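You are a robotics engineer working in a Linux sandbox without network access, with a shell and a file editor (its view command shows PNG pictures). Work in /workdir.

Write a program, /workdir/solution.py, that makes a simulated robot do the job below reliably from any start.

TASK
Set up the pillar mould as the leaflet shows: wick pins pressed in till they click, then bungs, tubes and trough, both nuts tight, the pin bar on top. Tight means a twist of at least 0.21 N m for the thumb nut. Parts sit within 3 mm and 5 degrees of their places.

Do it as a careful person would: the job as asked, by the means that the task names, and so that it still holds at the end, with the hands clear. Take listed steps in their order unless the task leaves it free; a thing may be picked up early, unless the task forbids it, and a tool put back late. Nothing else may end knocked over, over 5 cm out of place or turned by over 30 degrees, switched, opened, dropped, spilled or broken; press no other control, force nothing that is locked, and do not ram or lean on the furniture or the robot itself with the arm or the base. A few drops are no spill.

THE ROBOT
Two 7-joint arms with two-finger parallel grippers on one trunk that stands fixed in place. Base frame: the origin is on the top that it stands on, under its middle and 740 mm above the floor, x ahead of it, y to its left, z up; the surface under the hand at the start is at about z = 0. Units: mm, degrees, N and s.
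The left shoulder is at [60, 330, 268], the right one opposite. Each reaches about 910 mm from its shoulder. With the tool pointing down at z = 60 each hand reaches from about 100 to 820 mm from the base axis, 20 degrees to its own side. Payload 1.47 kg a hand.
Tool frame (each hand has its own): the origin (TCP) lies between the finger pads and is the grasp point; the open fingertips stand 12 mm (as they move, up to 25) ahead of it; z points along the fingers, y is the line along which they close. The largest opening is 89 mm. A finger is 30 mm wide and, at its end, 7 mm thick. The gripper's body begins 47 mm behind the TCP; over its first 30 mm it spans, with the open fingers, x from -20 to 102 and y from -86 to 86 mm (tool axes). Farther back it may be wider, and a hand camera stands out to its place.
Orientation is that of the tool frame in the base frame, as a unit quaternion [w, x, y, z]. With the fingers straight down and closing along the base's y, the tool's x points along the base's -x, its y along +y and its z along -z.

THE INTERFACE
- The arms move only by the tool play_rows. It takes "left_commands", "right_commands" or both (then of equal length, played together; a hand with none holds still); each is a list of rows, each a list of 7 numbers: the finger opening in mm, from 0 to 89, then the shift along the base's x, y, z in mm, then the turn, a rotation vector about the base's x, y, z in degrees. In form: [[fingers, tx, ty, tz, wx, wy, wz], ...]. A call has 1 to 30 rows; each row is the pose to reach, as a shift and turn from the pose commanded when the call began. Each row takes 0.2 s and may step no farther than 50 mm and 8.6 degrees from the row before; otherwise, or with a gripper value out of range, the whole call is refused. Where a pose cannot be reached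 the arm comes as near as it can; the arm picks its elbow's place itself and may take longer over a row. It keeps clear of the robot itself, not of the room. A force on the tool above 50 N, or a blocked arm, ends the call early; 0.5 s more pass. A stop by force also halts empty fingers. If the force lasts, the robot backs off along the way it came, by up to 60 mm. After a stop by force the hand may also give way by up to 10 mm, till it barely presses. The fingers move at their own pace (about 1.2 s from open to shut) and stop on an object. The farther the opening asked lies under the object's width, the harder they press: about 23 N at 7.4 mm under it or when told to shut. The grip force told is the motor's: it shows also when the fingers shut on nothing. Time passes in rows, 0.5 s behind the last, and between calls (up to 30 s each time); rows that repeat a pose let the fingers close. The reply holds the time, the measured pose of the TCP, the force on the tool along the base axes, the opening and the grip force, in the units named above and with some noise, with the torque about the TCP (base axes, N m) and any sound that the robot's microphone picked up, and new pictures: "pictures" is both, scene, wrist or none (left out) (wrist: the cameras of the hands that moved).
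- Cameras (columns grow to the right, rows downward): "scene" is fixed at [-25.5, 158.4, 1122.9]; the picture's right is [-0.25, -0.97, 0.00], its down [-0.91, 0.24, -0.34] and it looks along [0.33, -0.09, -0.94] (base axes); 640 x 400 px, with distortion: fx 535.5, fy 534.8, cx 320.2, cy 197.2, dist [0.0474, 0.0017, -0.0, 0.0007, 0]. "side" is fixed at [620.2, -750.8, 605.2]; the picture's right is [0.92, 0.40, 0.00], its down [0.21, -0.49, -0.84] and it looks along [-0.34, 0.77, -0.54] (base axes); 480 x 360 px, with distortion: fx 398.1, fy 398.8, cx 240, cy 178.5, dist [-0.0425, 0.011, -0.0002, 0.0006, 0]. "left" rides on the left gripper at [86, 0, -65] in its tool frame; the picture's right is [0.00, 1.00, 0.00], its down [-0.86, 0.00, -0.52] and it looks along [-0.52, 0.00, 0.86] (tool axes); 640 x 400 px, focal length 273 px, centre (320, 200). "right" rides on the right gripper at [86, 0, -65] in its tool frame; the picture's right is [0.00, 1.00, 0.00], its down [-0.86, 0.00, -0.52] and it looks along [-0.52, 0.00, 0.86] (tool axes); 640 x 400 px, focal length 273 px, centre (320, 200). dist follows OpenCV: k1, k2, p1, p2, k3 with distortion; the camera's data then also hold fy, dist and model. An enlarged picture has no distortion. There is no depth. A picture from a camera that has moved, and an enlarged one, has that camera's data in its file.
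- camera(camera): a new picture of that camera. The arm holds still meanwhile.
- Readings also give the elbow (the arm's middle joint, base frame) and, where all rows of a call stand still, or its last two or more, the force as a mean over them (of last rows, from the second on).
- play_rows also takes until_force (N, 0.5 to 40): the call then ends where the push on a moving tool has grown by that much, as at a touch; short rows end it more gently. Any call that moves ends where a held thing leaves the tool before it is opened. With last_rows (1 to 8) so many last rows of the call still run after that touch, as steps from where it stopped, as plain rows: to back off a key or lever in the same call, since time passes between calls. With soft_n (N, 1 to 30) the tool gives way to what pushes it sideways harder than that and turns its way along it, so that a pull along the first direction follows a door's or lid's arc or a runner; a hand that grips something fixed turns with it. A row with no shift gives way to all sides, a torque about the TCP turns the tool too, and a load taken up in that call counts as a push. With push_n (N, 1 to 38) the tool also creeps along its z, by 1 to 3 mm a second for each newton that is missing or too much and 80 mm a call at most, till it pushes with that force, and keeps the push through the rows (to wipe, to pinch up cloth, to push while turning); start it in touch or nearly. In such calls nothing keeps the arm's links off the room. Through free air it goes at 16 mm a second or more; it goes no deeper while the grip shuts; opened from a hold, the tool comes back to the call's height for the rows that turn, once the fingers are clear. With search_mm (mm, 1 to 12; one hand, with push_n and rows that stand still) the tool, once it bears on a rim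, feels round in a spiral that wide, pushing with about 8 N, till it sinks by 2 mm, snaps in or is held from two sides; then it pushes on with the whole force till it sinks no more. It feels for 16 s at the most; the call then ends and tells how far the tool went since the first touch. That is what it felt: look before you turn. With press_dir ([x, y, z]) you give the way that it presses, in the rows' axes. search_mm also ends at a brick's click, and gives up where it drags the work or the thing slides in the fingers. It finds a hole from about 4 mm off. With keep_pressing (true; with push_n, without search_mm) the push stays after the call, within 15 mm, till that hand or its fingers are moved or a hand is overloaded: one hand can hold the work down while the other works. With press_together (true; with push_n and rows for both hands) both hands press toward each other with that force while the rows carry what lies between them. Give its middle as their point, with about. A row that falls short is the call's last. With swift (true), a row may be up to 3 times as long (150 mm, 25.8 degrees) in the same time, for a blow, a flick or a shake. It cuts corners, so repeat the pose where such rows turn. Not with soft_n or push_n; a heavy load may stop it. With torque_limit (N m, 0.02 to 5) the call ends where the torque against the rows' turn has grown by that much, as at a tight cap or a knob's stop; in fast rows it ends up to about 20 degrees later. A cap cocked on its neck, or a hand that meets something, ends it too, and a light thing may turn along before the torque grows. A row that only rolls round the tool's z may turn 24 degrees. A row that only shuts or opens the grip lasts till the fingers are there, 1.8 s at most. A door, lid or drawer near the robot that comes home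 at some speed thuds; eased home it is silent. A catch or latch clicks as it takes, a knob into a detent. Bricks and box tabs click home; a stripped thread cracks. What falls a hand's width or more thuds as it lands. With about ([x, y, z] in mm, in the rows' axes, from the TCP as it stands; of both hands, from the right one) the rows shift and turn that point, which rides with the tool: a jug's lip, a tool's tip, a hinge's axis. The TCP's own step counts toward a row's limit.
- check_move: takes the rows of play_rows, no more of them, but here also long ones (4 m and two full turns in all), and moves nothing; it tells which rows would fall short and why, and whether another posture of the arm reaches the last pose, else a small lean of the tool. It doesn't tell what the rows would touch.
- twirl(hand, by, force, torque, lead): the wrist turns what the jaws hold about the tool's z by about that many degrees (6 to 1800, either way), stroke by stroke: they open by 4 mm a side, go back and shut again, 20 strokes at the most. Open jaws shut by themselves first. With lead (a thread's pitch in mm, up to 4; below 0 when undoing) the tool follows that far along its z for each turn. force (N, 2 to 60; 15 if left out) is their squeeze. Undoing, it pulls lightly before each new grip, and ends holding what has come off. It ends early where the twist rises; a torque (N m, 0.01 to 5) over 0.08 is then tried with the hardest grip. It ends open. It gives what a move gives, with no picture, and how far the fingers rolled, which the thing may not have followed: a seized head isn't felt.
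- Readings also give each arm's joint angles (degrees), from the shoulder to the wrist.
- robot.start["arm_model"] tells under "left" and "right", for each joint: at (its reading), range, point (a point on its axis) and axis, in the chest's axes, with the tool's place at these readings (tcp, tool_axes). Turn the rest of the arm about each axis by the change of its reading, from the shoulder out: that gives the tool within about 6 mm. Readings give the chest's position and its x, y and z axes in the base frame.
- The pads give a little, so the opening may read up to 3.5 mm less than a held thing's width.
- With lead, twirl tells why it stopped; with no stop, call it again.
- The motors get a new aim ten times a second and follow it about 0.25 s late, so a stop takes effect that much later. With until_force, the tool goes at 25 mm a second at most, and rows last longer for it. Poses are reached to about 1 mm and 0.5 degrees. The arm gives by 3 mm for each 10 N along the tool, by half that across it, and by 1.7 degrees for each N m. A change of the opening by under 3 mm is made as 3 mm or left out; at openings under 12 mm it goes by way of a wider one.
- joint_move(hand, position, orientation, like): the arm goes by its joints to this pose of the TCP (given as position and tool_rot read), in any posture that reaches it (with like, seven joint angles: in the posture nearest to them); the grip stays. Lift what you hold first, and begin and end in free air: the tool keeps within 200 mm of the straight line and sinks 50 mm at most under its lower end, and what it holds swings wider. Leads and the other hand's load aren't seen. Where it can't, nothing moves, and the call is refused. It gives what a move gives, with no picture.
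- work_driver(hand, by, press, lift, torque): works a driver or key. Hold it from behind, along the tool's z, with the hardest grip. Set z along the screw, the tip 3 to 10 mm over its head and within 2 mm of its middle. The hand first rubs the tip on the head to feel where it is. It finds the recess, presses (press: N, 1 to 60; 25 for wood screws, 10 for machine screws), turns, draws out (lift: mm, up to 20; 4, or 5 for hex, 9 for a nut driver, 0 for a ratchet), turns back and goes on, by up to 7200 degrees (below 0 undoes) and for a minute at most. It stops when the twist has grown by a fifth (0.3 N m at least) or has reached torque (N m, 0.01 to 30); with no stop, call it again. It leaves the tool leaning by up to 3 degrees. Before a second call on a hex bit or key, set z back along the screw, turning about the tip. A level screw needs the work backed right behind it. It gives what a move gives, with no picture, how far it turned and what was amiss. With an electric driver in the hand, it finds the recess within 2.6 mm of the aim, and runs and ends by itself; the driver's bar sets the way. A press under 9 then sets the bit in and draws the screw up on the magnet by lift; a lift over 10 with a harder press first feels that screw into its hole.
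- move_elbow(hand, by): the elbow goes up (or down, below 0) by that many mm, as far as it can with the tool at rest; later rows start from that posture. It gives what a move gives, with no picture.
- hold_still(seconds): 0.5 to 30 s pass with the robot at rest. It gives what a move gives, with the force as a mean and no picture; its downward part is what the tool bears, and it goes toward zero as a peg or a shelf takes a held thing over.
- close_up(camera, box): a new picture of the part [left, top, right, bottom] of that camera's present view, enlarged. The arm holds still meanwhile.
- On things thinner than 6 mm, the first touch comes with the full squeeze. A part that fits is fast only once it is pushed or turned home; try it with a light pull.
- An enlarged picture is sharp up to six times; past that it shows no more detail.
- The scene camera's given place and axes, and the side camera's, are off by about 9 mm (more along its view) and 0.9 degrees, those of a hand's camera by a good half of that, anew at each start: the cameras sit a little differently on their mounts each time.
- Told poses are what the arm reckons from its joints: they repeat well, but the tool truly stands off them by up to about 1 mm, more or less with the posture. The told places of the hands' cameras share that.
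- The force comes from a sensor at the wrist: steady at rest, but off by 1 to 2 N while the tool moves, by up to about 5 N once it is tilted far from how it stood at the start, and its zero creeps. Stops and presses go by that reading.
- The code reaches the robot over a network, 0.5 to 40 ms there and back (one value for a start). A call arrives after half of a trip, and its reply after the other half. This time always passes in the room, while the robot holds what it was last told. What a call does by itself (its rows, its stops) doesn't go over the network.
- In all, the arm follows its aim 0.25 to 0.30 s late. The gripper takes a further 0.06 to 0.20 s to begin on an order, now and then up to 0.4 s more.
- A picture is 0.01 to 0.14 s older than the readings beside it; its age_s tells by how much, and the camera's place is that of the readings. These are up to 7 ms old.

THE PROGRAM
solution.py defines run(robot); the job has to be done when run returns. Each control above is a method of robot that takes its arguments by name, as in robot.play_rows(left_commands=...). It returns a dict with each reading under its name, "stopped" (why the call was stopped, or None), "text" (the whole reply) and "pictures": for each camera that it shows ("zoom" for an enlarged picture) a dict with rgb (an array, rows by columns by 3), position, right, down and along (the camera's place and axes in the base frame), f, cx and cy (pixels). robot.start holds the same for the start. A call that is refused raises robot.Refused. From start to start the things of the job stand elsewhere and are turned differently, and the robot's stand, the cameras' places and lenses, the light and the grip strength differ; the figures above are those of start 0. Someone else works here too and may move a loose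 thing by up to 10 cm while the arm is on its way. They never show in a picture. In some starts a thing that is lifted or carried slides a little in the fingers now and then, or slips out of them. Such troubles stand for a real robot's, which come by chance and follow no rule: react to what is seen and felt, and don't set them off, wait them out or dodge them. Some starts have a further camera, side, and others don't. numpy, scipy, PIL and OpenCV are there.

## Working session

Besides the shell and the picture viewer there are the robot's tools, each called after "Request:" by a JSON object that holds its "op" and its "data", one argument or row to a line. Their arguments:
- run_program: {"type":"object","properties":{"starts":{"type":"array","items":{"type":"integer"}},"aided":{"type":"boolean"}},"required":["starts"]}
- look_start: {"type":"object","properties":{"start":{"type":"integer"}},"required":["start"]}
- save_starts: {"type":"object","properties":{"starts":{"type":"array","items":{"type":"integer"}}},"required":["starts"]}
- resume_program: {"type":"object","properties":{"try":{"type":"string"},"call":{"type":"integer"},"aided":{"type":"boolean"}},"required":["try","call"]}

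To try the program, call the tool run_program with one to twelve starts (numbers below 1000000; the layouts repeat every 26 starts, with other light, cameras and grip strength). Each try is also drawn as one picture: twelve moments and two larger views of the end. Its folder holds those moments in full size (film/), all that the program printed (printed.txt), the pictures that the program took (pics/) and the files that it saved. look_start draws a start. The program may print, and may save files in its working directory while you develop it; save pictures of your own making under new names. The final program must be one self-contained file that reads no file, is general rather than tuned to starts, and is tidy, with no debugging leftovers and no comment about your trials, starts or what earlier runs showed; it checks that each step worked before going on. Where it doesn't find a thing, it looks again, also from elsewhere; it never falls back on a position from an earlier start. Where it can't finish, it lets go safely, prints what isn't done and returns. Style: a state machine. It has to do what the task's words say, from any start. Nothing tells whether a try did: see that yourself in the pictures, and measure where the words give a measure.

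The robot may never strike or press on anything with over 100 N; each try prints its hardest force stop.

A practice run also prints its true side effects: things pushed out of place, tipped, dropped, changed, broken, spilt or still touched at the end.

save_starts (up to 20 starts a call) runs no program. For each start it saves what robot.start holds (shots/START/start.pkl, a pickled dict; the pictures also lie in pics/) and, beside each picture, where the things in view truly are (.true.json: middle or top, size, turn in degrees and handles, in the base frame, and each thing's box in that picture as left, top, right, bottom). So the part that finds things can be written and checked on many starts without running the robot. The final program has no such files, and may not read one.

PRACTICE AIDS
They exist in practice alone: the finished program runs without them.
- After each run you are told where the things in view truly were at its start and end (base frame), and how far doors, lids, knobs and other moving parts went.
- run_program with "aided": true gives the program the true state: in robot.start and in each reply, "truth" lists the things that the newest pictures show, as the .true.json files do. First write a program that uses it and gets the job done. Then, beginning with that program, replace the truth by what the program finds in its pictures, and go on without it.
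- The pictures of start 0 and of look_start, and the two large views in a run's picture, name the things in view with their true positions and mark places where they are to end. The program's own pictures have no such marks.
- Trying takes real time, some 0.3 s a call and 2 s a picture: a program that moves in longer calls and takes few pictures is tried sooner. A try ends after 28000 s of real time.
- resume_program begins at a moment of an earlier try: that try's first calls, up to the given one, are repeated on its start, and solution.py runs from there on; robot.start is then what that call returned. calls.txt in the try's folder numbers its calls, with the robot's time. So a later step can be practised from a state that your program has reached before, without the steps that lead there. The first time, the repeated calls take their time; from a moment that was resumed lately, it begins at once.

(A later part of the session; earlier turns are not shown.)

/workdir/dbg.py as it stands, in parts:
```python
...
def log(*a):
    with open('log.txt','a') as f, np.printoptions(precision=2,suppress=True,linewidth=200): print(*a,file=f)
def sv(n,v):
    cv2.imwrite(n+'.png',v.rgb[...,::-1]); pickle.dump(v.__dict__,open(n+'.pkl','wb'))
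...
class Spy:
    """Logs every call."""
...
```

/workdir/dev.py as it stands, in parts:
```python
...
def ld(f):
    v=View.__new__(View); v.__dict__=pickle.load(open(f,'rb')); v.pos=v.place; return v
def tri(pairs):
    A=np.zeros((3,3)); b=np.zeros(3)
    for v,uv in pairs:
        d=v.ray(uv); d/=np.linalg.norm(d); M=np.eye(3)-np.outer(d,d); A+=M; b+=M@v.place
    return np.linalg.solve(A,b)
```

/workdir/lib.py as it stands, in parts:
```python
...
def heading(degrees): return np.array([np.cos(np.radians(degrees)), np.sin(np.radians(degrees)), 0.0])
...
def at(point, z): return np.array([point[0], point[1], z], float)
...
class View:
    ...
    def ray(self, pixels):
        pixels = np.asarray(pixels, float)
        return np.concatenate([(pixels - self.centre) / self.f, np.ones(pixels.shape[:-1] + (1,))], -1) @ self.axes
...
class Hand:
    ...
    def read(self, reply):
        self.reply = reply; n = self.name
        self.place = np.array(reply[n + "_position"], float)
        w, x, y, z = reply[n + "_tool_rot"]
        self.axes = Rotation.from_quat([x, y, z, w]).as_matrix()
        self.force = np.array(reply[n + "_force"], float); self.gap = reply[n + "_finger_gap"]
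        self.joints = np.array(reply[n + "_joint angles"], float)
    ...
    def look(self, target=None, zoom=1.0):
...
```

View /workdir/pics/m.png

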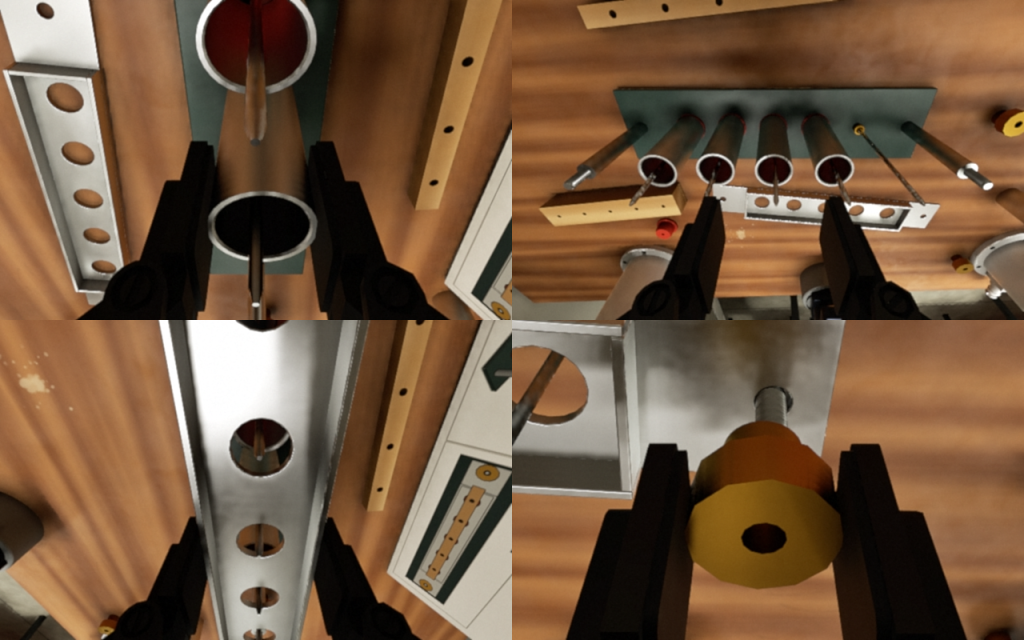

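```bash
cd /workdir && ls && cat lib.py && cat dbg.py && cat exp.py && cat show.sh
```

```text
base.py
dbg.py
dev.py
exp.py
lib.py
mont.py
pics
runs
shots
show.sh
solution.py
start0
t1.py
t2.py
t3.py
vis0.py
import cv2
import numpy as np
from scipy.optimize import least_squares
from scipy.spatial.transform import Rotation
UP = np.array([0.0, 0.0, 1.0])
TOOL_DOWN = np.diag([-1.0, 1.0, -1.0])
CAMERA_AT = np.array([86.0, 0.0, -65.0])
CAMERA_AXES = np.array([[0.0, 1.0, 0.0], [-0.8561, 0.0, -0.5168], [-0.5168, 0.0, 0.8561]])
SHOULDER = {"left": np.array([60.0, 330.0]), "right": np.array([60.0, -330.0])}
def turn(vector): return Rotation.from_rotvec(vector, degrees=True).as_matrix()
def turn_of(matrix): return Rotation.from_matrix(matrix).as_rotvec(degrees=True)
def heading(degrees): return np.array([np.cos(np.radians(degrees)), np.sin(np.radians(degrees)), 0.0])
def bearing(vector): return np.degrees(np.arctan2(vector[1], vector[0]))
def wrap(degrees, period=360.0): return (degrees + period / 2) % period - period / 2
def at(point, z): return np.array([point[0], point[1], z], float)
def attitude(yaw, lean=0.0): return turn([0, 0, yaw]) @ turn([0, -lean, 0]) @ TOOL_DOWN
def finger_reach(gap): return float(np.interp(gap, [0, 12, 26, 40, 60, 75, 89], [24.4, 25.3, 25.1, 24.0, 20.9, 17.0, 12.0]))

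class View:
    def __init__(self, picture, tcp, mount):
        self.rgb = picture["rgb"]
        self.f, self.centre = picture["f"], np.array([picture["cx"], picture["cy"]])
        told = Rotation.from_matrix(np.array([picture["right"], picture["down"], picture["along"]]).T @ CAMERA_AXES)
        self.tool, self.tcp = told.as_matrix(), np.array(tcp, float)
        self.set_mount(mount)
    def set_mount(self, mount):
        self.place = self.tcp + self.tool @ (CAMERA_AT + mount[:3])
        self.axes = turn(mount[3:]) @ CAMERA_AXES @ self.tool.T
    def project(self, points):
        q = (np.asarray(points, float) - self.place) @ self.axes.T
        return self.centre + self.f * q[..., :2] / np.maximum(q[..., 2:], 1e-3)
    def ray(self, pixels):
        pixels = np.asarray(pixels, float)
        return np.concatenate([(pixels - self.centre) / self.f, np.ones(pixels.shape[:-1] + (1,))], -1) @ self.axes
    def ground(self, pixels, z):
        ray = self.ray(pixels)
        return self.place + ray * ((z - self.place[2]) / ray[..., 2:])
    def sample(self, image, points):
        uv = (self.project(points) - 0.5).astype(np.float32)
        return cv2.remap(image, uv[..., 0], uv[..., 1], cv2.INTER_LINEAR, borderMode=cv2.BORDER_REPLICATE)
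    def plan(self, image, c, half, res):
        t = np.arange(-half, half + res / 2, res)
        X, Y = np.meshgrid(c[0] + t, c[1] + t, indexing="ij")
        P = np.stack([X, Y, np.full_like(X, c[2])], -1)
        return self.sample(image, P), P

class Hand:
    def __init__(self, robot, name):
        self.robot, self.name, self.shoulder = robot, name, SHOULDER[name]
        self.mount = np.zeros(6); self.opening = 89.0
        self.read(robot.start); self.aim, self.aim_axes = self.place.copy(), self.axes.copy()
    def read(self, reply):
        self.reply = reply; n = self.name
        self.place = np.array(reply[n + "_position"], float)
        w, x, y, z = reply[n + "_tool_rot"]
        self.axes = Rotation.from_quat([x, y, z, w]).as_matrix()
        self.force = np.array(reply[n + "_force"], float); self.gap = reply[n + "_finger_gap"]
        self.joints = np.array(reply[n + "_joint angles"], float)
    def rows(self, poses):
        return [[float(v) for v in (self.opening, *(p - self.aim), *turn_of(r @ self.aim_axes.T))] for p, r in poses]
    def play(self, poses, **options):
        for first in range(0, len(poses), 18):
            part = poses[first:first + 18]; start = self.aim
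            self.read(self.robot.play_rows(**{self.name + "_commands": self.rows(part)}, **options))
            self.aim, self.aim_axes = part[-1]
            miss, twist = self.place - self.aim, turn_of(self.axes @ self.aim_axes.T)
            if self.reply["stopped"] or np.linalg.norm(miss) > 2.0 or np.linalg.norm(twist) > 1.0:
                self.aim, self.aim_axes = self.place.copy(), self.axes.copy()
                if self.reply["stopped"]: return False
            else:
                self.aim, self.aim_axes = self.aim + 0.2 * miss, turn(0.2 * twist) @ self.aim_axes
        return True
    def straight(self, place, axes, step, start=None):
        p0, r0 = start or (self.aim, self.aim_axes)
        shift, twist = place - p0, turn_of(axes @ r0.T)
        n = int(max(1, np.ceil(np.linalg.norm(shift) / step), np.ceil(np.linalg.norm(twist) / 7.5)))
        return [(p0 + shift * k / n, turn(twist * k / n) @ r0) for k in range(1, n + 1)]
    def move(self, place=None, axes=None, step=40.0, **options):
        place = self.aim if place is None else np.array(place, float)
        return self.play(self.straight(place, self.aim_axes if axes is None else axes, step), **options)
    def grip(self, opening):
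        self.opening = opening
        self.play([(self.aim, self.aim_axes)] * 2)
    def travel(self, place, yaw, lean=0.0, height=230.0):
        place = np.array(place, float)
        a0, a1 = bearing(self.aim[:2] - self.shoulder), bearing(place[:2] - self.shoulder)
        r0, r1 = np.linalg.norm(self.aim[:2] - self.shoulder), np.linalg.norm(place[:2] - self.shoulder)
        y0 = bearing(self.aim_axes[:, 1]) - 90; l0 = np.degrees(np.arcsin(self.aim_axes[:, 2] @ heading(y0)))
        guess = 180 + (self.joints[6] if self.name == "left" else -self.joints[6])
        w0 = guess + wrap(y0 - a0 - guess); w1 = (yaw - a1) % 360
        z0, z1 = max(self.aim[2], height), max(place[2], height)
        poses = self.straight(at(self.aim, z0), self.aim_axes, 40) if z0 > self.aim[2] + 1 else []
        n = int(max(1, np.ceil(np.linalg.norm([r1 - r0, max(r0, r1) * np.radians(a1 - a0), z1 - z0]) / 40), np.ceil(np.hypot(w1 + a1 - w0 - a0, lean - l0) / 7.5)))
        for k in range(1, n + 1):
            a, r, w, l, z = (u + (v - u) * k / n for u, v in ((a0, a1), (r0, r1), (w0, w1), (l0, lean), (z0, z1)))
            poses.append((at(self.shoulder + r * heading(a)[:2], z), attitude(a + w, l)))
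        if z1 > place[2] + 1: poses += self.straight(place, poses[-1][1], 40, poses[-1])
        return self.play(poses)
    def look(self, target=None, zoom=1.0):
        if zoom <= 1:
            picture = self.robot.camera(camera=self.name)["pictures"][self.name]
        else:
            q = turn(self.mount[3:]) @ CAMERA_AXES @ (self.axes.T @ (target - self.place) - CAMERA_AT - self.mount[:3])
            w, h = 8 * round(40 / zoom), 5 * round(40 / zoom)
            u = int(np.clip(320 + 272.8 * q[0] / q[2], w, 640 - w)); v = int(np.clip(200 + 272.8 * q[1] / q[2], h, 400 - h))
            picture = self.robot.close_up(camera=self.name, box=[u - w, v - h, u + w, v + h])["pictures"]["zoom"]
        return View(picture, self.place, self.mount)
import pickle
def log(*a):
    with open('log.txt','a') as f, np.printoptions(precision=2,suppress=True,linewidth=200): print(*a,file=f)
def sv(n,v):
    cv2.imwrite(n+'.png',v.rgb[...,::-1]); pickle.dump(v.__dict__,open(n+'.pkl','wb'))
def st(h,tag=''):
    r=h.reply; n=h.name
    log(tag,'t',r['clock'],h.place,'miss',h.place-h.aim,'F',h.force,'T',r[n+'_wrist_torque'],'gap',h.gap,r[n+'_gripper_force'],[l[:150] for l in r['text'].split('\n') if not l.startswith(('left_','right_','chest','clock','left joints','right joints'))])
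class Spy:
    """Logs every call."""
    def __init__(s,r): s._r=r; s.start=r.start; s.Refused=r.Refused; s.n=0
    def __getattr__(s,name):
        f=getattr(s._r,name)
        def g(**k):
            s.n+=1
            try: r=f(**k)
            except Exception as e:
                open('spy.txt','a').write(f'{s.n} {name} REFUSED {e}\n'); raise
            h='left' if 'left_commands' in k or 'left' in (k.get('hand'),k.get('camera')) else 'right'
            extra=[l[:260].replace('the force on the tool changed by as much as was asked; the commanded pose now lies on the row\'s line, as far along as the tool got','TOUCH') for l in r['text'].split('\n') if not l.startswith(('left_','right_','chest','clock','left joints','right joints','stops so far','taken','every row')) and 'of its own' not in l]
            opts={a:b for a,b in k.items() if not a.endswith('commands') and a not in('hand','camera','box')}
            s_=f"{s.n} {name[:6]} {h[0]} {opts or ''}"
            if h+'_position' in r: s_+=f" t{r['clock']} {r[h+'_position']} F{r[h+'_force']} T{r[h+'_wrist_torque']} g{r[h+'_finger_gap']}/{r[h+'_gripper_force']} J{[round(x) for x in r[h+'_joint angles']]}"
            open('spy.txt','a').write(s_+(f' {extra}' if extra else '')+'\n')
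            return r
        return g
def run(robot):
    robot=Spy(robot)
    L=Hand(robot,'left'); R=Hand(robot,'right'); L.opening=22
    L.mount=np.array([6.1,-5.03,-10,-0.26,-0.03,0.33]); R.mount=np.array([-4.04,-1.73,7.67,0.29,0.28,0.2])
    B=np.array([339.7,82.6,0]); u=heading(86.01)
    for k,b in enumerate([(340.5,361),(337,425),(438,458),(264,533),(170,273)]):
        H=L if k<4 else R
        if k==4: L.travel([250,580,300],180)
        H.opening=45
        H.travel(at(b,34),[90,90,90,180,180][k]); H.grip(20)
        s=B+u*50*(2-k); off=np.array([[0,0,0],[1,0,0],[0,1.5,0],[2,0,0],[0,0,0]][k])
        H.travel(at(s,147.5+34+4)+off,86 if k<4 else 266)
        H.move(at(H.aim,147.5+34-12),step=3,until_force=3)
        H.grip(40); H.move(at(H.aim,200))
    for k,b in enumerate([(439,-97),(410,-234),(531,-176),(315,-405),(197,-265)]):
        R.opening=55
        R.travel(at(b,92),[180,270,270,180,180][k],height=270); R.grip(10)
        s=B+u*50*(2-k); off=np.array([[0,0,0],[1,0,0],[0,1.5,0],[2,0,0],[0,0,0]][k])
        R.travel(at(s,147.5+92+8)+off,266,height=270)
        R.move(at(R.aim,130),step=20); sv(f'tube{k}',R.look(at(s,100),1.5))
        R.move(at(R.aim,104),step=2,until_force=6)
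        R.grip(50); R.move(at(R.aim,200))
    R.travel(at(B,200)+[20,0,0],176); sv('tubes',R.look())
    R.opening=75; R.travel([194.2,10.8,25],259.6); R.grip(30); R.move(R.aim+UP*30,step=15)
    R.travel(at(B,190),266,height=200); R.move(at(B,158),step=10); sv('trough',R.look())
    R.move(at(B,126),step=2,until_force=6); R.grip(75); R.move(at(B,200))
    R.opening=55; R.travel([322,-175,120],180); v=R.look(np.array([322,-175,24]),3); sv('nut',v)
    pl,P=v.plan(v.rgb.astype('f4').sum(2),[330,-185,24],25,0.2); pl=cv2.GaussianBlur(pl,(0,0),12)-cv2.GaussianBlur(pl,(0,0),25); n=P[np.unravel_index(pl.argmin(),pl.shape)]; log(n)
    R.move(at(n,37)); R.grip(10); s=B-u*160; R.travel(at(s,168),180); sv('nuthover',R.look(at(s,140),2.5))
    R.move(at(s,150),step=2,until_force=3)
#!/bin/bash
D=${D:-$(ls -d runs/* | tail -1)}
sed 's/T\[[^]]*\]//; s/J\[[^]]*\]//; s/play_r //; s/stopped in row//; s/([a-z]* hand)//' $D/spy.txt | awk -v a=${1:-0} -v b=${2:-99999} '$1>=a && $1<=b' | cut -c1-${3:-170}
```

```bash
cd /workdir && cat vis0.py dev.py t1.py mont.py && ls runs && tail -30 runs/016_start0/calls.txt | cut -c1-200
```

```text
import numpy as np, cv2, pickle, glob
from scipy.spatial.transform import Rotation as Rot
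from scipy.optimize import least_squares
from base import quatR, rz, CAM_P
np.set_printoptions(precision=2,suppress=True,linewidth=160)
a=np.radians(31.12); CAM_R=np.array([[0,1,0],[-np.cos(a),0,-np.sin(a)],[-np.sin(a),0,np.cos(a)]])
class View:
    def __init__(s,pic,tcp,mount=np.zeros(6)):
        s.rgb=pic['rgb']; s.f=pic['f']; s.c=np.array([pic['cx'],pic['cy']])
        ax=np.array([pic['right'],pic['down'],pic['along']]); u,_,vt=np.linalg.svd(ax); s.ax0=u@vt
        s.Rt=s.ax0.T@CAM_R; s.tcp=np.array(tcp,float); s.set(mount)
    def set(s,m):
        s.pos=s.tcp+s.Rt@(CAM_P+m[:3]); s.ax=Rot.from_rotvec(m[3:6],degrees=True).as_matrix()@s.ax0
    def project(s,P):
        q=(np.asarray(P,float)-s.pos)@s.ax.T
        return s.c+s.f*q[...,:2]/q[...,2:]
    def ground(s,uv,z):
        uv=np.asarray(uv,float); d=np.concatenate([(uv-s.c)/s.f,np.ones(uv.shape[:-1]+(1,))],-1)@s.ax
        return s.pos+d*((z-s.pos[2])/d[...,2:])
    def sample(s,img,P):
        uv=(s.project(P)-0.5).astype(np.float32)
        return cv2.remap(img,uv[...,0],uv[...,1],cv2.INTER_LINEAR,borderMode=cv2.BORDER_REPLICATE)
    def plan(s,img,c,half,res):
        t=np.arange(-half,half+res/2,res); X,Y=np.meshgrid(c[0]+t,c[1]+t,indexing='ij')
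        P=np.stack([X,Y,np.full_like(X,c[2])],-1)
        return s.sample(img,P),P
def ring_map(plan,r,res):
    g=cv2.GaussianBlur(plan,(0,0),1.0); gx=cv2.Sobel(g,cv2.CV_32F,0,1); gy=cv2.Sobel(g,cv2.CV_32F,1,0)
    m=np.hypot(gx,gy); e=m+np.percentile(m,80)+1e-6; gx/=e; gy/=e
    n=int(r/res+3); t=np.arange(-n,n+1); X,Y=np.meshgrid(t,t,indexing='ij'); d=np.hypot(X,Y)+1e-9
    w=np.exp(-0.5*(d-r/res)**2); w/=w.sum()
    return -(cv2.filter2D(gx,-1,(w*X/d).astype(np.float32))+cv2.filter2D(gy,-1,(w*Y/d).astype(np.float32)))
def fit_circle(v,img,c,r,sign,reach,n=90):
    c=np.array(c,float); th=np.arange(n)*2*np.pi/n; U=np.stack([np.cos(th),np.sin(th),0*th],-1)
    px=np.linalg.norm(c-v.pos)/v.f
    for w in (reach,max(reach/2,2.5*px),2.5*px):
        t=np.arange(-w-2*px,w+2*px,px/2)
        S=v.sample(img,c+U[:,None]*(r+t)[None,:,None])
        G=cv2.GaussianBlur(np.gradient(S,axis=1),(9,1),1.5)
        G=np.linalg.norm(G,axis=2) if G.ndim==3 else -sign*G
        k=G[:,3:-3].argmax(1)+3; i=np.arange(n); a,b,d=G[i,k-1],G[i,k],G[i,k+1]
        e=t[k]+np.clip(0.5*(a-d)/np.minimum(a-2*b+d,-1e-9),-1,1)*px/2
        A=np.c_[U[:,:2],np.ones(n)]; wt=np.ones(n)
        for it in range(10):
            x=np.linalg.lstsq(A*wt[:,None],e*wt,rcond=None)[0]; res=e-A@x
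            wt=1/np.sqrt(1+(res/max(0.3*px,np.median(abs(res))))**2)**1.5
        c[:2]+=x[:2]; r+=x[2]
    return c,r,np.mean(abs(res)<0.8*px)
from lib import *
import pickle,glob,sys
from vis0 import ring_map, fit_circle
np.set_printoptions(precision=2,suppress=True,linewidth=170)
def ld(f):
    v=View.__new__(View); v.__dict__=pickle.load(open(f,'rb')); v.pos=v.place; return v
def tri(pairs):
    A=np.zeros((3,3)); b=np.zeros(3)
    for v,uv in pairs:
        d=v.ray(uv); d/=np.linalg.norm(d); M=np.eye(3)-np.outer(d,d); A+=M; b+=M@v.place
    return np.linalg.solve(A,b)
from vis0 import *
B=np.array([340,82,22.]); u=np.array([np.cos(np.radians(86)),np.sin(np.radians(86)),0])
for arm in('left','right'):
    obs=[]
    for f in sorted(glob.glob(f'runs/006_start0/c_{arm}*.pkl')):
        p=pickle.load(open(f,'rb')); v=View(p,p['tcp']); img=v.rgb[...,0].astype(np.float32)
        for k in range(-2,3):
            c=B+u*50*k; uv=v.project(c)
            if not(20<uv[0]<620 and 20<uv[1]<380): continue
            pl,P=v.plan(img,c,20,0.4); m=ring_map(pl,5.2,0.4); i=np.unravel_index(m.argmax(),m.shape)
            if m.max()<0.45: continue
            c,r,q=fit_circle(v,img,P[i],5.2,1,1.0)
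            if q>0.7: obs.append((v,k,v.project(c),r,f[-6:-4]))
    print(arm,len(obs),np.array([o[3] for o in obs]).mean())
    def res(x):
        out=[]
        for v,k,uv,r,_ in obs:
            v.set(x[:6]); P=np.r_[x[6:8],22]+k*50*np.array([np.cos(np.radians(x[9])),np.sin(np.radians(x[9])),0])
            out.append((v.project(P)-uv)*np.linalg.norm(P-v.pos)/v.f)
        return np.ravel(out)
    s=least_squares(res,np.r_[np.zeros(6),B,86,50],loss='soft_l1',f_scale=0.3)
    print(s.x)
    e=res(s.x).reshape(-1,2)
    for n in sorted(set(o[4] for o in obs)):
        i=[j for j,o in enumerate(obs) if o[4]==n]; print(n,len(i),e[i].mean(0),e[i].std(0))
import sys, cv2, numpy as np
def montage(files, out, cols=2, scale=1.0):
    ims=[cv2.imread(f) for f in files]
    ims=[cv2.resize(i,None,fx=scale,fy=scale,interpolation=cv2.INTER_AREA if scale<1 else cv2.INTER_CUBIC) for i in ims]
    h=max(i.shape[0] for i in ims); w=max(i.shape[1] for i in ims)
    rows=(len(ims)+cols-1)//cols
    M=np.zeros((rows*h,cols*w,3),np.uint8)
    for k,i in enumerate(ims):
        M[k//cols*h:k//cols*h+i.shape[0],k%cols*w:k%cols*w+i.shape[1]]=i
    cv2.imwrite(out,M)
if __name__=='__main__':
    montage(sys.argv[4:],sys.argv[1],int(sys.argv[2]),float(sys.argv[3]))
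003_start0
004_start0
005_start0
006_start0
007_start0
008_start0
009_start0
010_start0
011_start0
012_start0
013_start0
014_start0
015_start0
016_start0
122 262.5 s play_rows
123 263.6 s play_rows
124 267.8 s play_rows
125 268.6 s play_rows
126 270.2 s play_rows
127 274.3 s play_rows
128 276.1 s play_rows
129 276.1 s close_up
130 279.3 s play_rows
131 280.9 s play_rows
132 282.1 s play_rows
133 285.4 s play_rows
134 285.5 s camera
135 289.7 s play_rows
136 290.4 s play_rows
137 292.0 s play_rows
138 293.0 s play_rows
139 295.6 s play_rows
140 296.9 s play_rows
141 297.0 s camera
142 300.9 s play_rows
143 302.3 s play_rows
144 303.3 s play_rows
145 307.0 s play_rows
146 307.1 s close_up
147 308.3 s play_rows
148 309.9 s play_rows
149 312.6 s play_rows
150 312.7 s close_up
151 314.4 s play_rows
```

```bash
cd /workdir && cat > exp.py <<'E'
def run(robot):
    robot=Spy(robot)
    L=Hand(robot,'left'); R=Hand(robot,'right'); R.opening=10; L.opening=40
    L.mount=np.array([6.1,-5.03,-10,-0.26,-0.03,0.33]); R.mount=np.array([-4.04,-1.73,7.67,0.29,0.28,0.2])
    B=np.array([339.7,82.6,0]); u=heading(86.01); s=B-u*160
    for k in range(4):
        r=robot.twirl(hand='right',by=1800,force=15,torque=0.3,lead=1.5); log(r['text']); R.read(r)
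        R.aim,R.aim_axes=R.place.copy(),R.axes.copy()
        sv(f'tw{k}',R.look(at(s,130),2.0))
E
cat lib.py dbg.py exp.py > solution.py; D=runs/016_start0 ./show.sh 0 200 250| tail -22; D=runs/016_start0 ./show.sh 0 200 250| grep -i -n "short\|reach" | head
```

```text
79 r {'until_force': 6} t279.3 [332.9, -16.7, 103.9] F[0.6, 0.0, 0.5]  g9.1/0.0 
80 r  t280.9 [332.9, -16.7, 103.9] F[0.5, 0.1, 0.6]  g49.2/0.1 
81 r  t282.1 [332.5, -17.5, 200.0] F[0.5, -0.3, 0.6]  g49.2/0.0 
82 r  t285.4 [360.3, 83.3, 200.1] F[0.3, 0.0, 0.5]  g49.2/0.1 
83 camera r 
84 r  t289.7 [194.1, 10.7, 59.6] F[0.0, 0.3, -0.1]  g75.1/0.1 
85 r  t290.4 [195.1, 11.0, 25.2] F[0.8, 0.0, 0.4]  g75.1/0.1 
86 r  t292.0 [194.8, 10.5, 25.0] F[0.4, 0.0, 0.4]  g52.1/22.3 
87 r  t293.0 [194.0, 11.1, 55.3] F[0.3, 0.3, -1.7]  g52.1/23.4 
88 r  t295.6 [339.9, 82.8, 190.3] F[0.3, 0.2, -1.7]  g52.1/22.9 
89 r  t296.9 [339.6, 82.0, 157.6] F[0.2, 0.0, -2.0]  g52.1/22.8 
90 camera r 
91 r {'until_force': 6} t300.9 [339.6, 82.4, 131.5] F[0.4, -0.1, -1.9]  g52.1/23.1  [' 16 : TOUCH']
92 r  t302.3 [339.6, 82.5, 131.4] F[0.5, 0.1, 0.3]  g74.4/0.1 
93 r  t303.3 [339.8, 82.9, 199.2] F[0.2, -0.2, 0.2]  g74.4/0.1 
94 r  t307.0 [321.6, -175.6, 120.1] F[0.3, 0.0, 0.1]  g54.5/0.0 
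95 close_ r 
96 r  t308.3 [326.4, -194.0, 37.4] F[0.8, -0.1, 0.6]  g54.5/0.1 
97 r  t309.9 [326.4, -194.0, 36.9] F[0.2, -0.2, 0.4]  g30.0/22.7 
98 r  t312.6 [328.9, -75.6, 168.2] F[0.6, -0.1, -0.2]  g30.0/22.9 
99 close_ r 
100 r {'until_force': 3} t314.4 [328.6, -76.7, 161.7] F[0.4, -0.2, -0.3]  g30.0/23.2  [' 6 : TOUCH']
31:31 r  t181.0 [170.2, 273.2, 220.8] F[0.3, -0.1, 0.0]  g44.9/0.1  ['right hand out of reach, approached as far as the arm can: row 13 (row 13: the arm would meet the other arm; short by 31.0 mm and 0.0 degrees)']
74:74 r  t268.6 [196.7, -265.5, 126.1] F[0.5, 0.2, 0.2]  g54.7/0.1  ["right hand out of reach, approached as far as the arm can: row 1 (row 1: the arm would meet the robot's body; short by 34.0 mm and 0.0 degrees)"]
```

Request:
{"op": "resume_program", "data": {
  "try": "runs/016_start0",
  "call": 151
}}

```text
start 0: the program ran to its end; ended at 516 s after 8 calls; force stops 0; side effects: none; picture: runs/017_start0/film.png
truly, at the start (base frame, mm): mould base middle [340.0, 82.0, 63.0], turned -94.0 degrees; bung middle [264.0, 533.0, 10.0], turned 72.0 degrees; mould tube middle [315.0, -405.0, 45.0], turned -96.0 degrees; bung middle [337.0, 425.0, 10.0], turned 102.0 degrees; mould tube middle [531.0, -176.0, 45.0], turned -14.0 degrees; bung middle [438.0, 458.0, 10.0], turned -154.0 degrees; mould tube middle [197.0, -265.0, 45.0], turned -142.0 degrees; bung middle [170.0, 273.0, 10.0], turned -113.0 degrees; mould tube middle [410.0, -234.0, 45.0], turned -179.0 degrees; bung middle [340.0, 361.0, 10.0], turned 47.0 degrees; mould tube middle [439.0, -97.0, 45.0], turned -166.0 degrees; pouring trough middle [195.0, 10.0, 8.0], turned -100.0 degrees; pin bar middle [466.0, 124.0, 8.0], turned 91.0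 degrees; wick pin middle [227.0, 405.0, 74.0], turned 93.0 degrees; wick pin middle [230.0, 364.0, 74.0], turned 93.0 degrees; wick pin middle [235.0, 323.0, 74.0], turned 93.0 degrees
truly, at the end (base frame, mm): mould base middle [340.0, 82.0, 63.0], turned -94.0 degrees; bung middle [337.0, 33.0, 22.0], turned -4.0 degrees; mould tube middle [336.0, 33.0, 61.0], turned -15.0 degrees; bung middle [343.0, 132.0, 22.0], turned 95.0 degrees; mould tube middle [340.0, 83.0, 61.0], turned -19.0 degrees; bung middle [340.0, 83.0, 22.0], turned -131.0 degrees; mould tube middle [197.0, -265.0, 45.0], turned -142.0 degrees; bung middle [170.0, 273.0, 10.0], turned -113.0 degrees; mould tube middle [344.0, 132.0, 61.0], turned 176.0 degrees; bung middle [346.0, 182.0, 22.0], turned 32.0 degrees; mould tube middle [346.0, 181.0, 61.0], turned -80.0 degrees; pouring trough middle [340.0, 82.0, 114.0], turned -94.0 degrees; pin bar middle [466.0, 124.0, 8.0], turned 91.0 degrees; wick pin middle [346.0, 182.0, 80.0], turned 86.0 degrees; wick pin middle [343.0, 132.0, 80.0], turned 86.0 degrees; wick pin middle [340.0, 82.0, 80.0], turned 86.0 degrees
```

```bash
cd /workdir && grep -v "^left_\|^chest\|joint\|elbow" runs/017_start0/log.txt | cut -c1-400; python mont.py m.png 2 0.8 runs/017_start0/tw*.png
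```

```text
clock: 379.5
right_position: [327.6, -78.0, 158.0]
right_tool_rot: [-0.003, -0.168, 0.986, 0.0]
right_force: [0.6, -0.2, 0.6]
right_mean force: [0.53, 0.06, 0.43]
right_wrist_torque: [0.02, 0.09, 0.0]
right_finger_gap: 44.9
right_gripper_force: 0.1
fingers rolled: 1060.0
strokes: 7
clock: 442.6
right_position: [328.2, -77.8, 154.1]
right_tool_rot: [-0.002, -0.166, 0.986, 0.003]
right_force: [0.5, -0.1, 0.5]
right_mean force: [0.46, -0.1, 0.56]
right_wrist_torque: [0.0, 0.09, 0.01]
right_finger_gap: 44.9
right_gripper_force: 0.1
fingers rolled: 900.0
strokes: 6
clock: 490.0
right_position: [328.6, -77.4, 153.1]
right_tool_rot: [-0.001, 0.994, 0.106, -0.004]
right_force: [0.4, -0.3, 0.6]
right_mean force: [0.43, -0.26, 0.54]
right_wrist_torque: [0.04, 0.06, -0.01]
right_finger_gap: 44.4
right_gripper_force: 0.0
fingers rolled: 400.0
strokes: 5
stopped: the twist at the wrist rose to the torque asked for
clock: 515.9
right_position: [327.2, -77.7, 152.4]
right_tool_rot: [0.0, 0.999, 0.04, -0.006]
right_force: [0.5, 0.0, 0.5]
right_mean force: [0.68, 0.05, 0.51]
right_wrist_torque: [-0.02, 0.08, 0.0]
right_finger_gap: 42.5
right_gripper_force: 0.1
fingers rolled: 173.0
strokes: 4
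stopped: the twist at the wrist rose to the torque asked for
```

View /workdir/m.png

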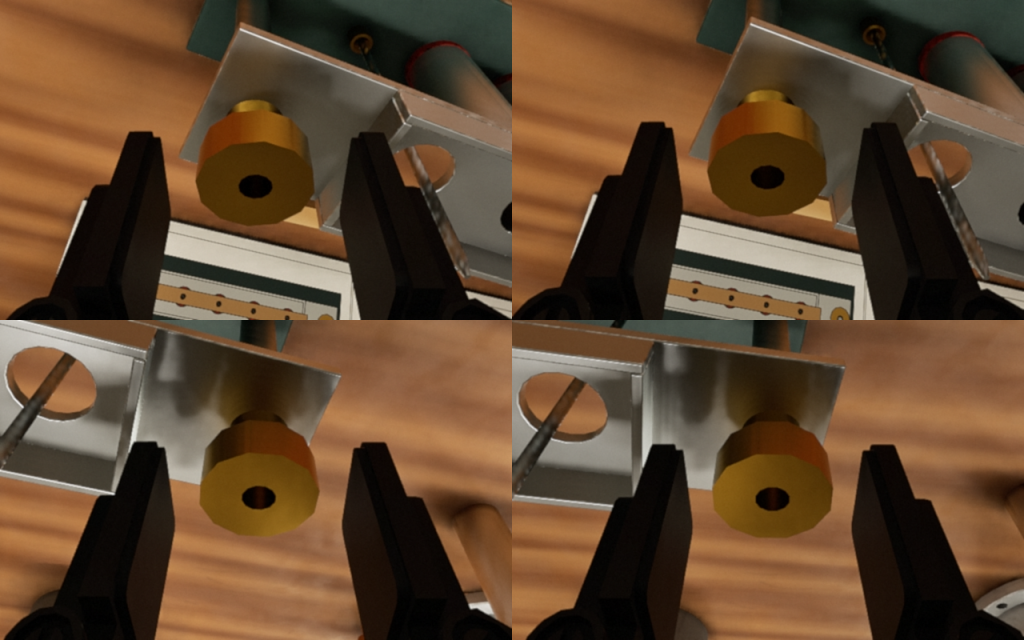

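```bash
cd /workdir && cat > t4.py <<'E'
from dev import *
B=np.array([339.7,82.6,0]); u=heading(86.01); s=B-u*160
fs=[f'runs/017_start0/tw{k}.pkl' for k in range(4)]
V=[ld(f) for f in fs]
for v,uv in zip(V,[(255/0.8,186/0.8),((767-512)/0.8,176/0.8),(258/0.8,(497-320)/0.8),((772-512)/0.8,(498-320)/0.8)]):
    d=v.ray(uv); t=((s-v.place)[:2]@d[:2])/(d[:2]@d[:2]); print(v.place+t*d, v.tcp, s)
print(tri([(V[1],((767-512)/0.8,176/0.8)),(V[2],(258/0.8,(497-320)/0.8))]))
E
python t4.py; cat runs/017_start0/printed.txt | head; ls runs/017_start0; cat runs/017_start0/calls.txt | tail
```

```text
[328.78 -77.57 138.76] [327.6 -78.  158. ] [328.57 -77.01   0.  ]
[328.75 -77.49 135.38] [328.2 -77.8 154.1] [328.57 -77.01   0.  ]
[328.61 -77.22 135.47] [328.6 -77.4 153.1] [328.57 -77.01   0.  ]
[328.62 -77.56 135.37] [327.2 -77.7 152.4] [328.57 -77.01   0.  ]
[328.65 -77.36 135.45]
calls.txt
film
film.png
log.txt
pics
printed.txt
solution.py
spy.txt
tw0.pkl
tw0.png
tw1.pkl
tw1.png
tw2.pkl
tw2.png
tw3.pkl
tw3.png
150 312.7 s close_up
151 314.4 s play_rows
152 379.5 s twirl
153 379.5 s close_up
154 442.6 s twirl
155 442.7 s close_up
156 490.0 s twirl
157 490.1 s close_up
158 515.9 s twirl
159 515.9 s close_up
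```

View /workdir/runs/017_start0/film.png

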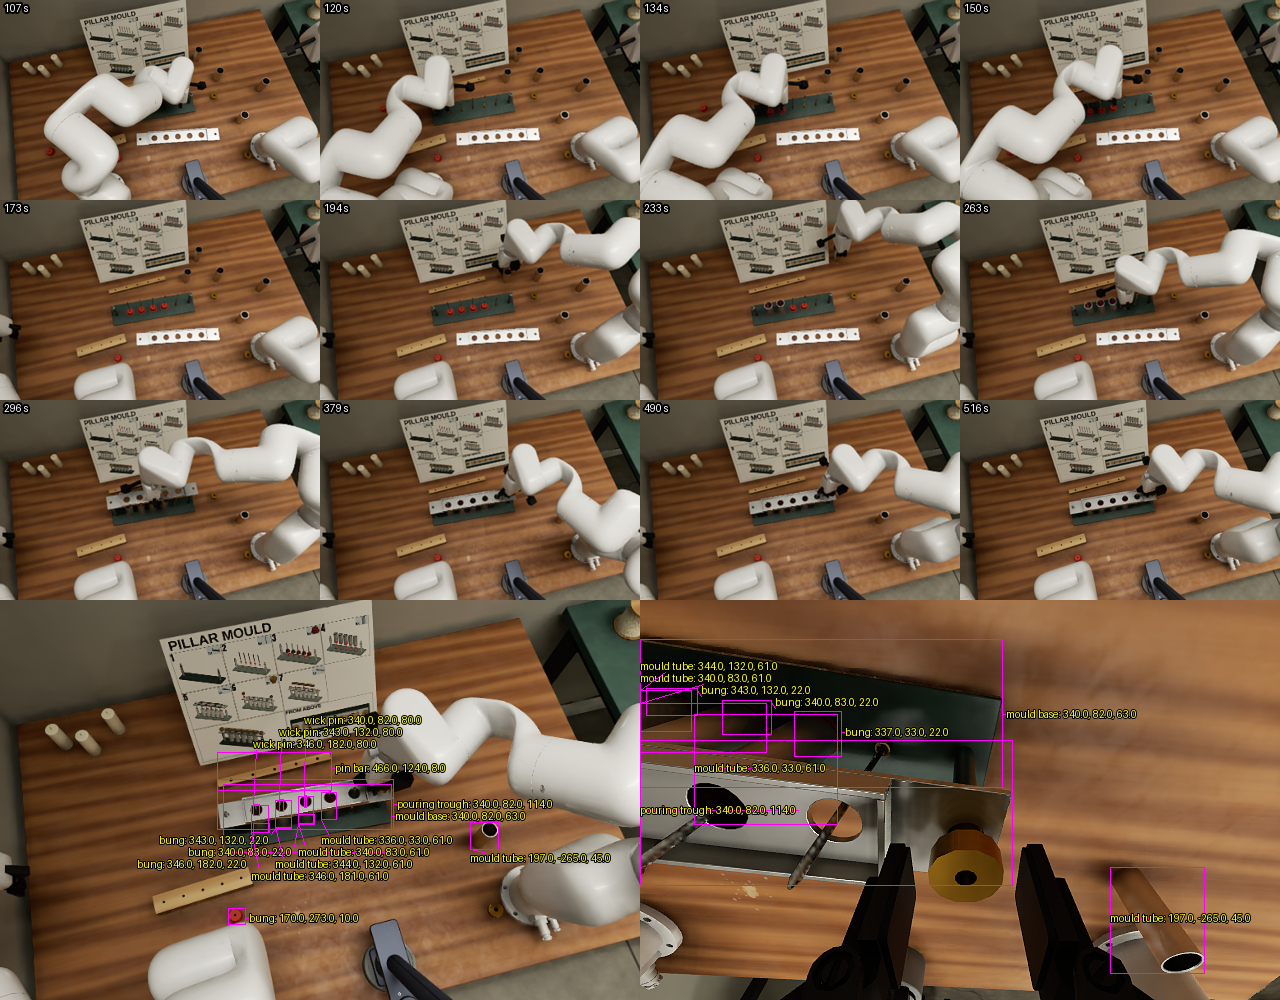

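```bash
cd /workdir && ls shots/0 shots/0/pics; python mont.py m.png 3 0.8 $(for i in 1 2 3 4 5 6 7 8 9 10 11 12; do ls shots/$i/pics/*scene.png; done); python - <<'E'
import json,glob
for s in range(26):
    T={}
    for f in glob.glob(f'shots/{s}/pics/*.true.json'):
        d=json.load(open(f))
        for t in (d if isinstance(d,list) else d.get('things',d)):
            p=t.get('middle') or t.get('top'); T[(t['name'],tuple(round(x) for x in p))]=t
    o={}
    for (n,p),t in T.items(): o.setdefault(n,[]).append((p[0],p[1])+((round(t['turn']),) if n in('mould base','pin bar','pouring trough') and 'turn' in t else ()))
    if s==0: print(list(T.values())[0], {k[0]:v.get('size') for k,v in T.items()})
    print(s,' '.join(f"{n.split()[-1]}:{','.join('(%s)'%' '.join(map(str,q)) for q in v)}" for n,v in sorted(o.items())))
E
```

```text
shots/0:
pics
start.pkl

shots/0/pics:
000_left.json
000_left.png
000_left.true.json
000_right.json
000_right.png
000_right.true.json
000_scene.json
000_scene.png
000_scene.true.json
000_side.json
000_side.png
000_side.true.jsonTraceback (most recent call last):
  File "<stdin>", line 7, in <module>
TypeError: 'NoneType' object is not iterable
```

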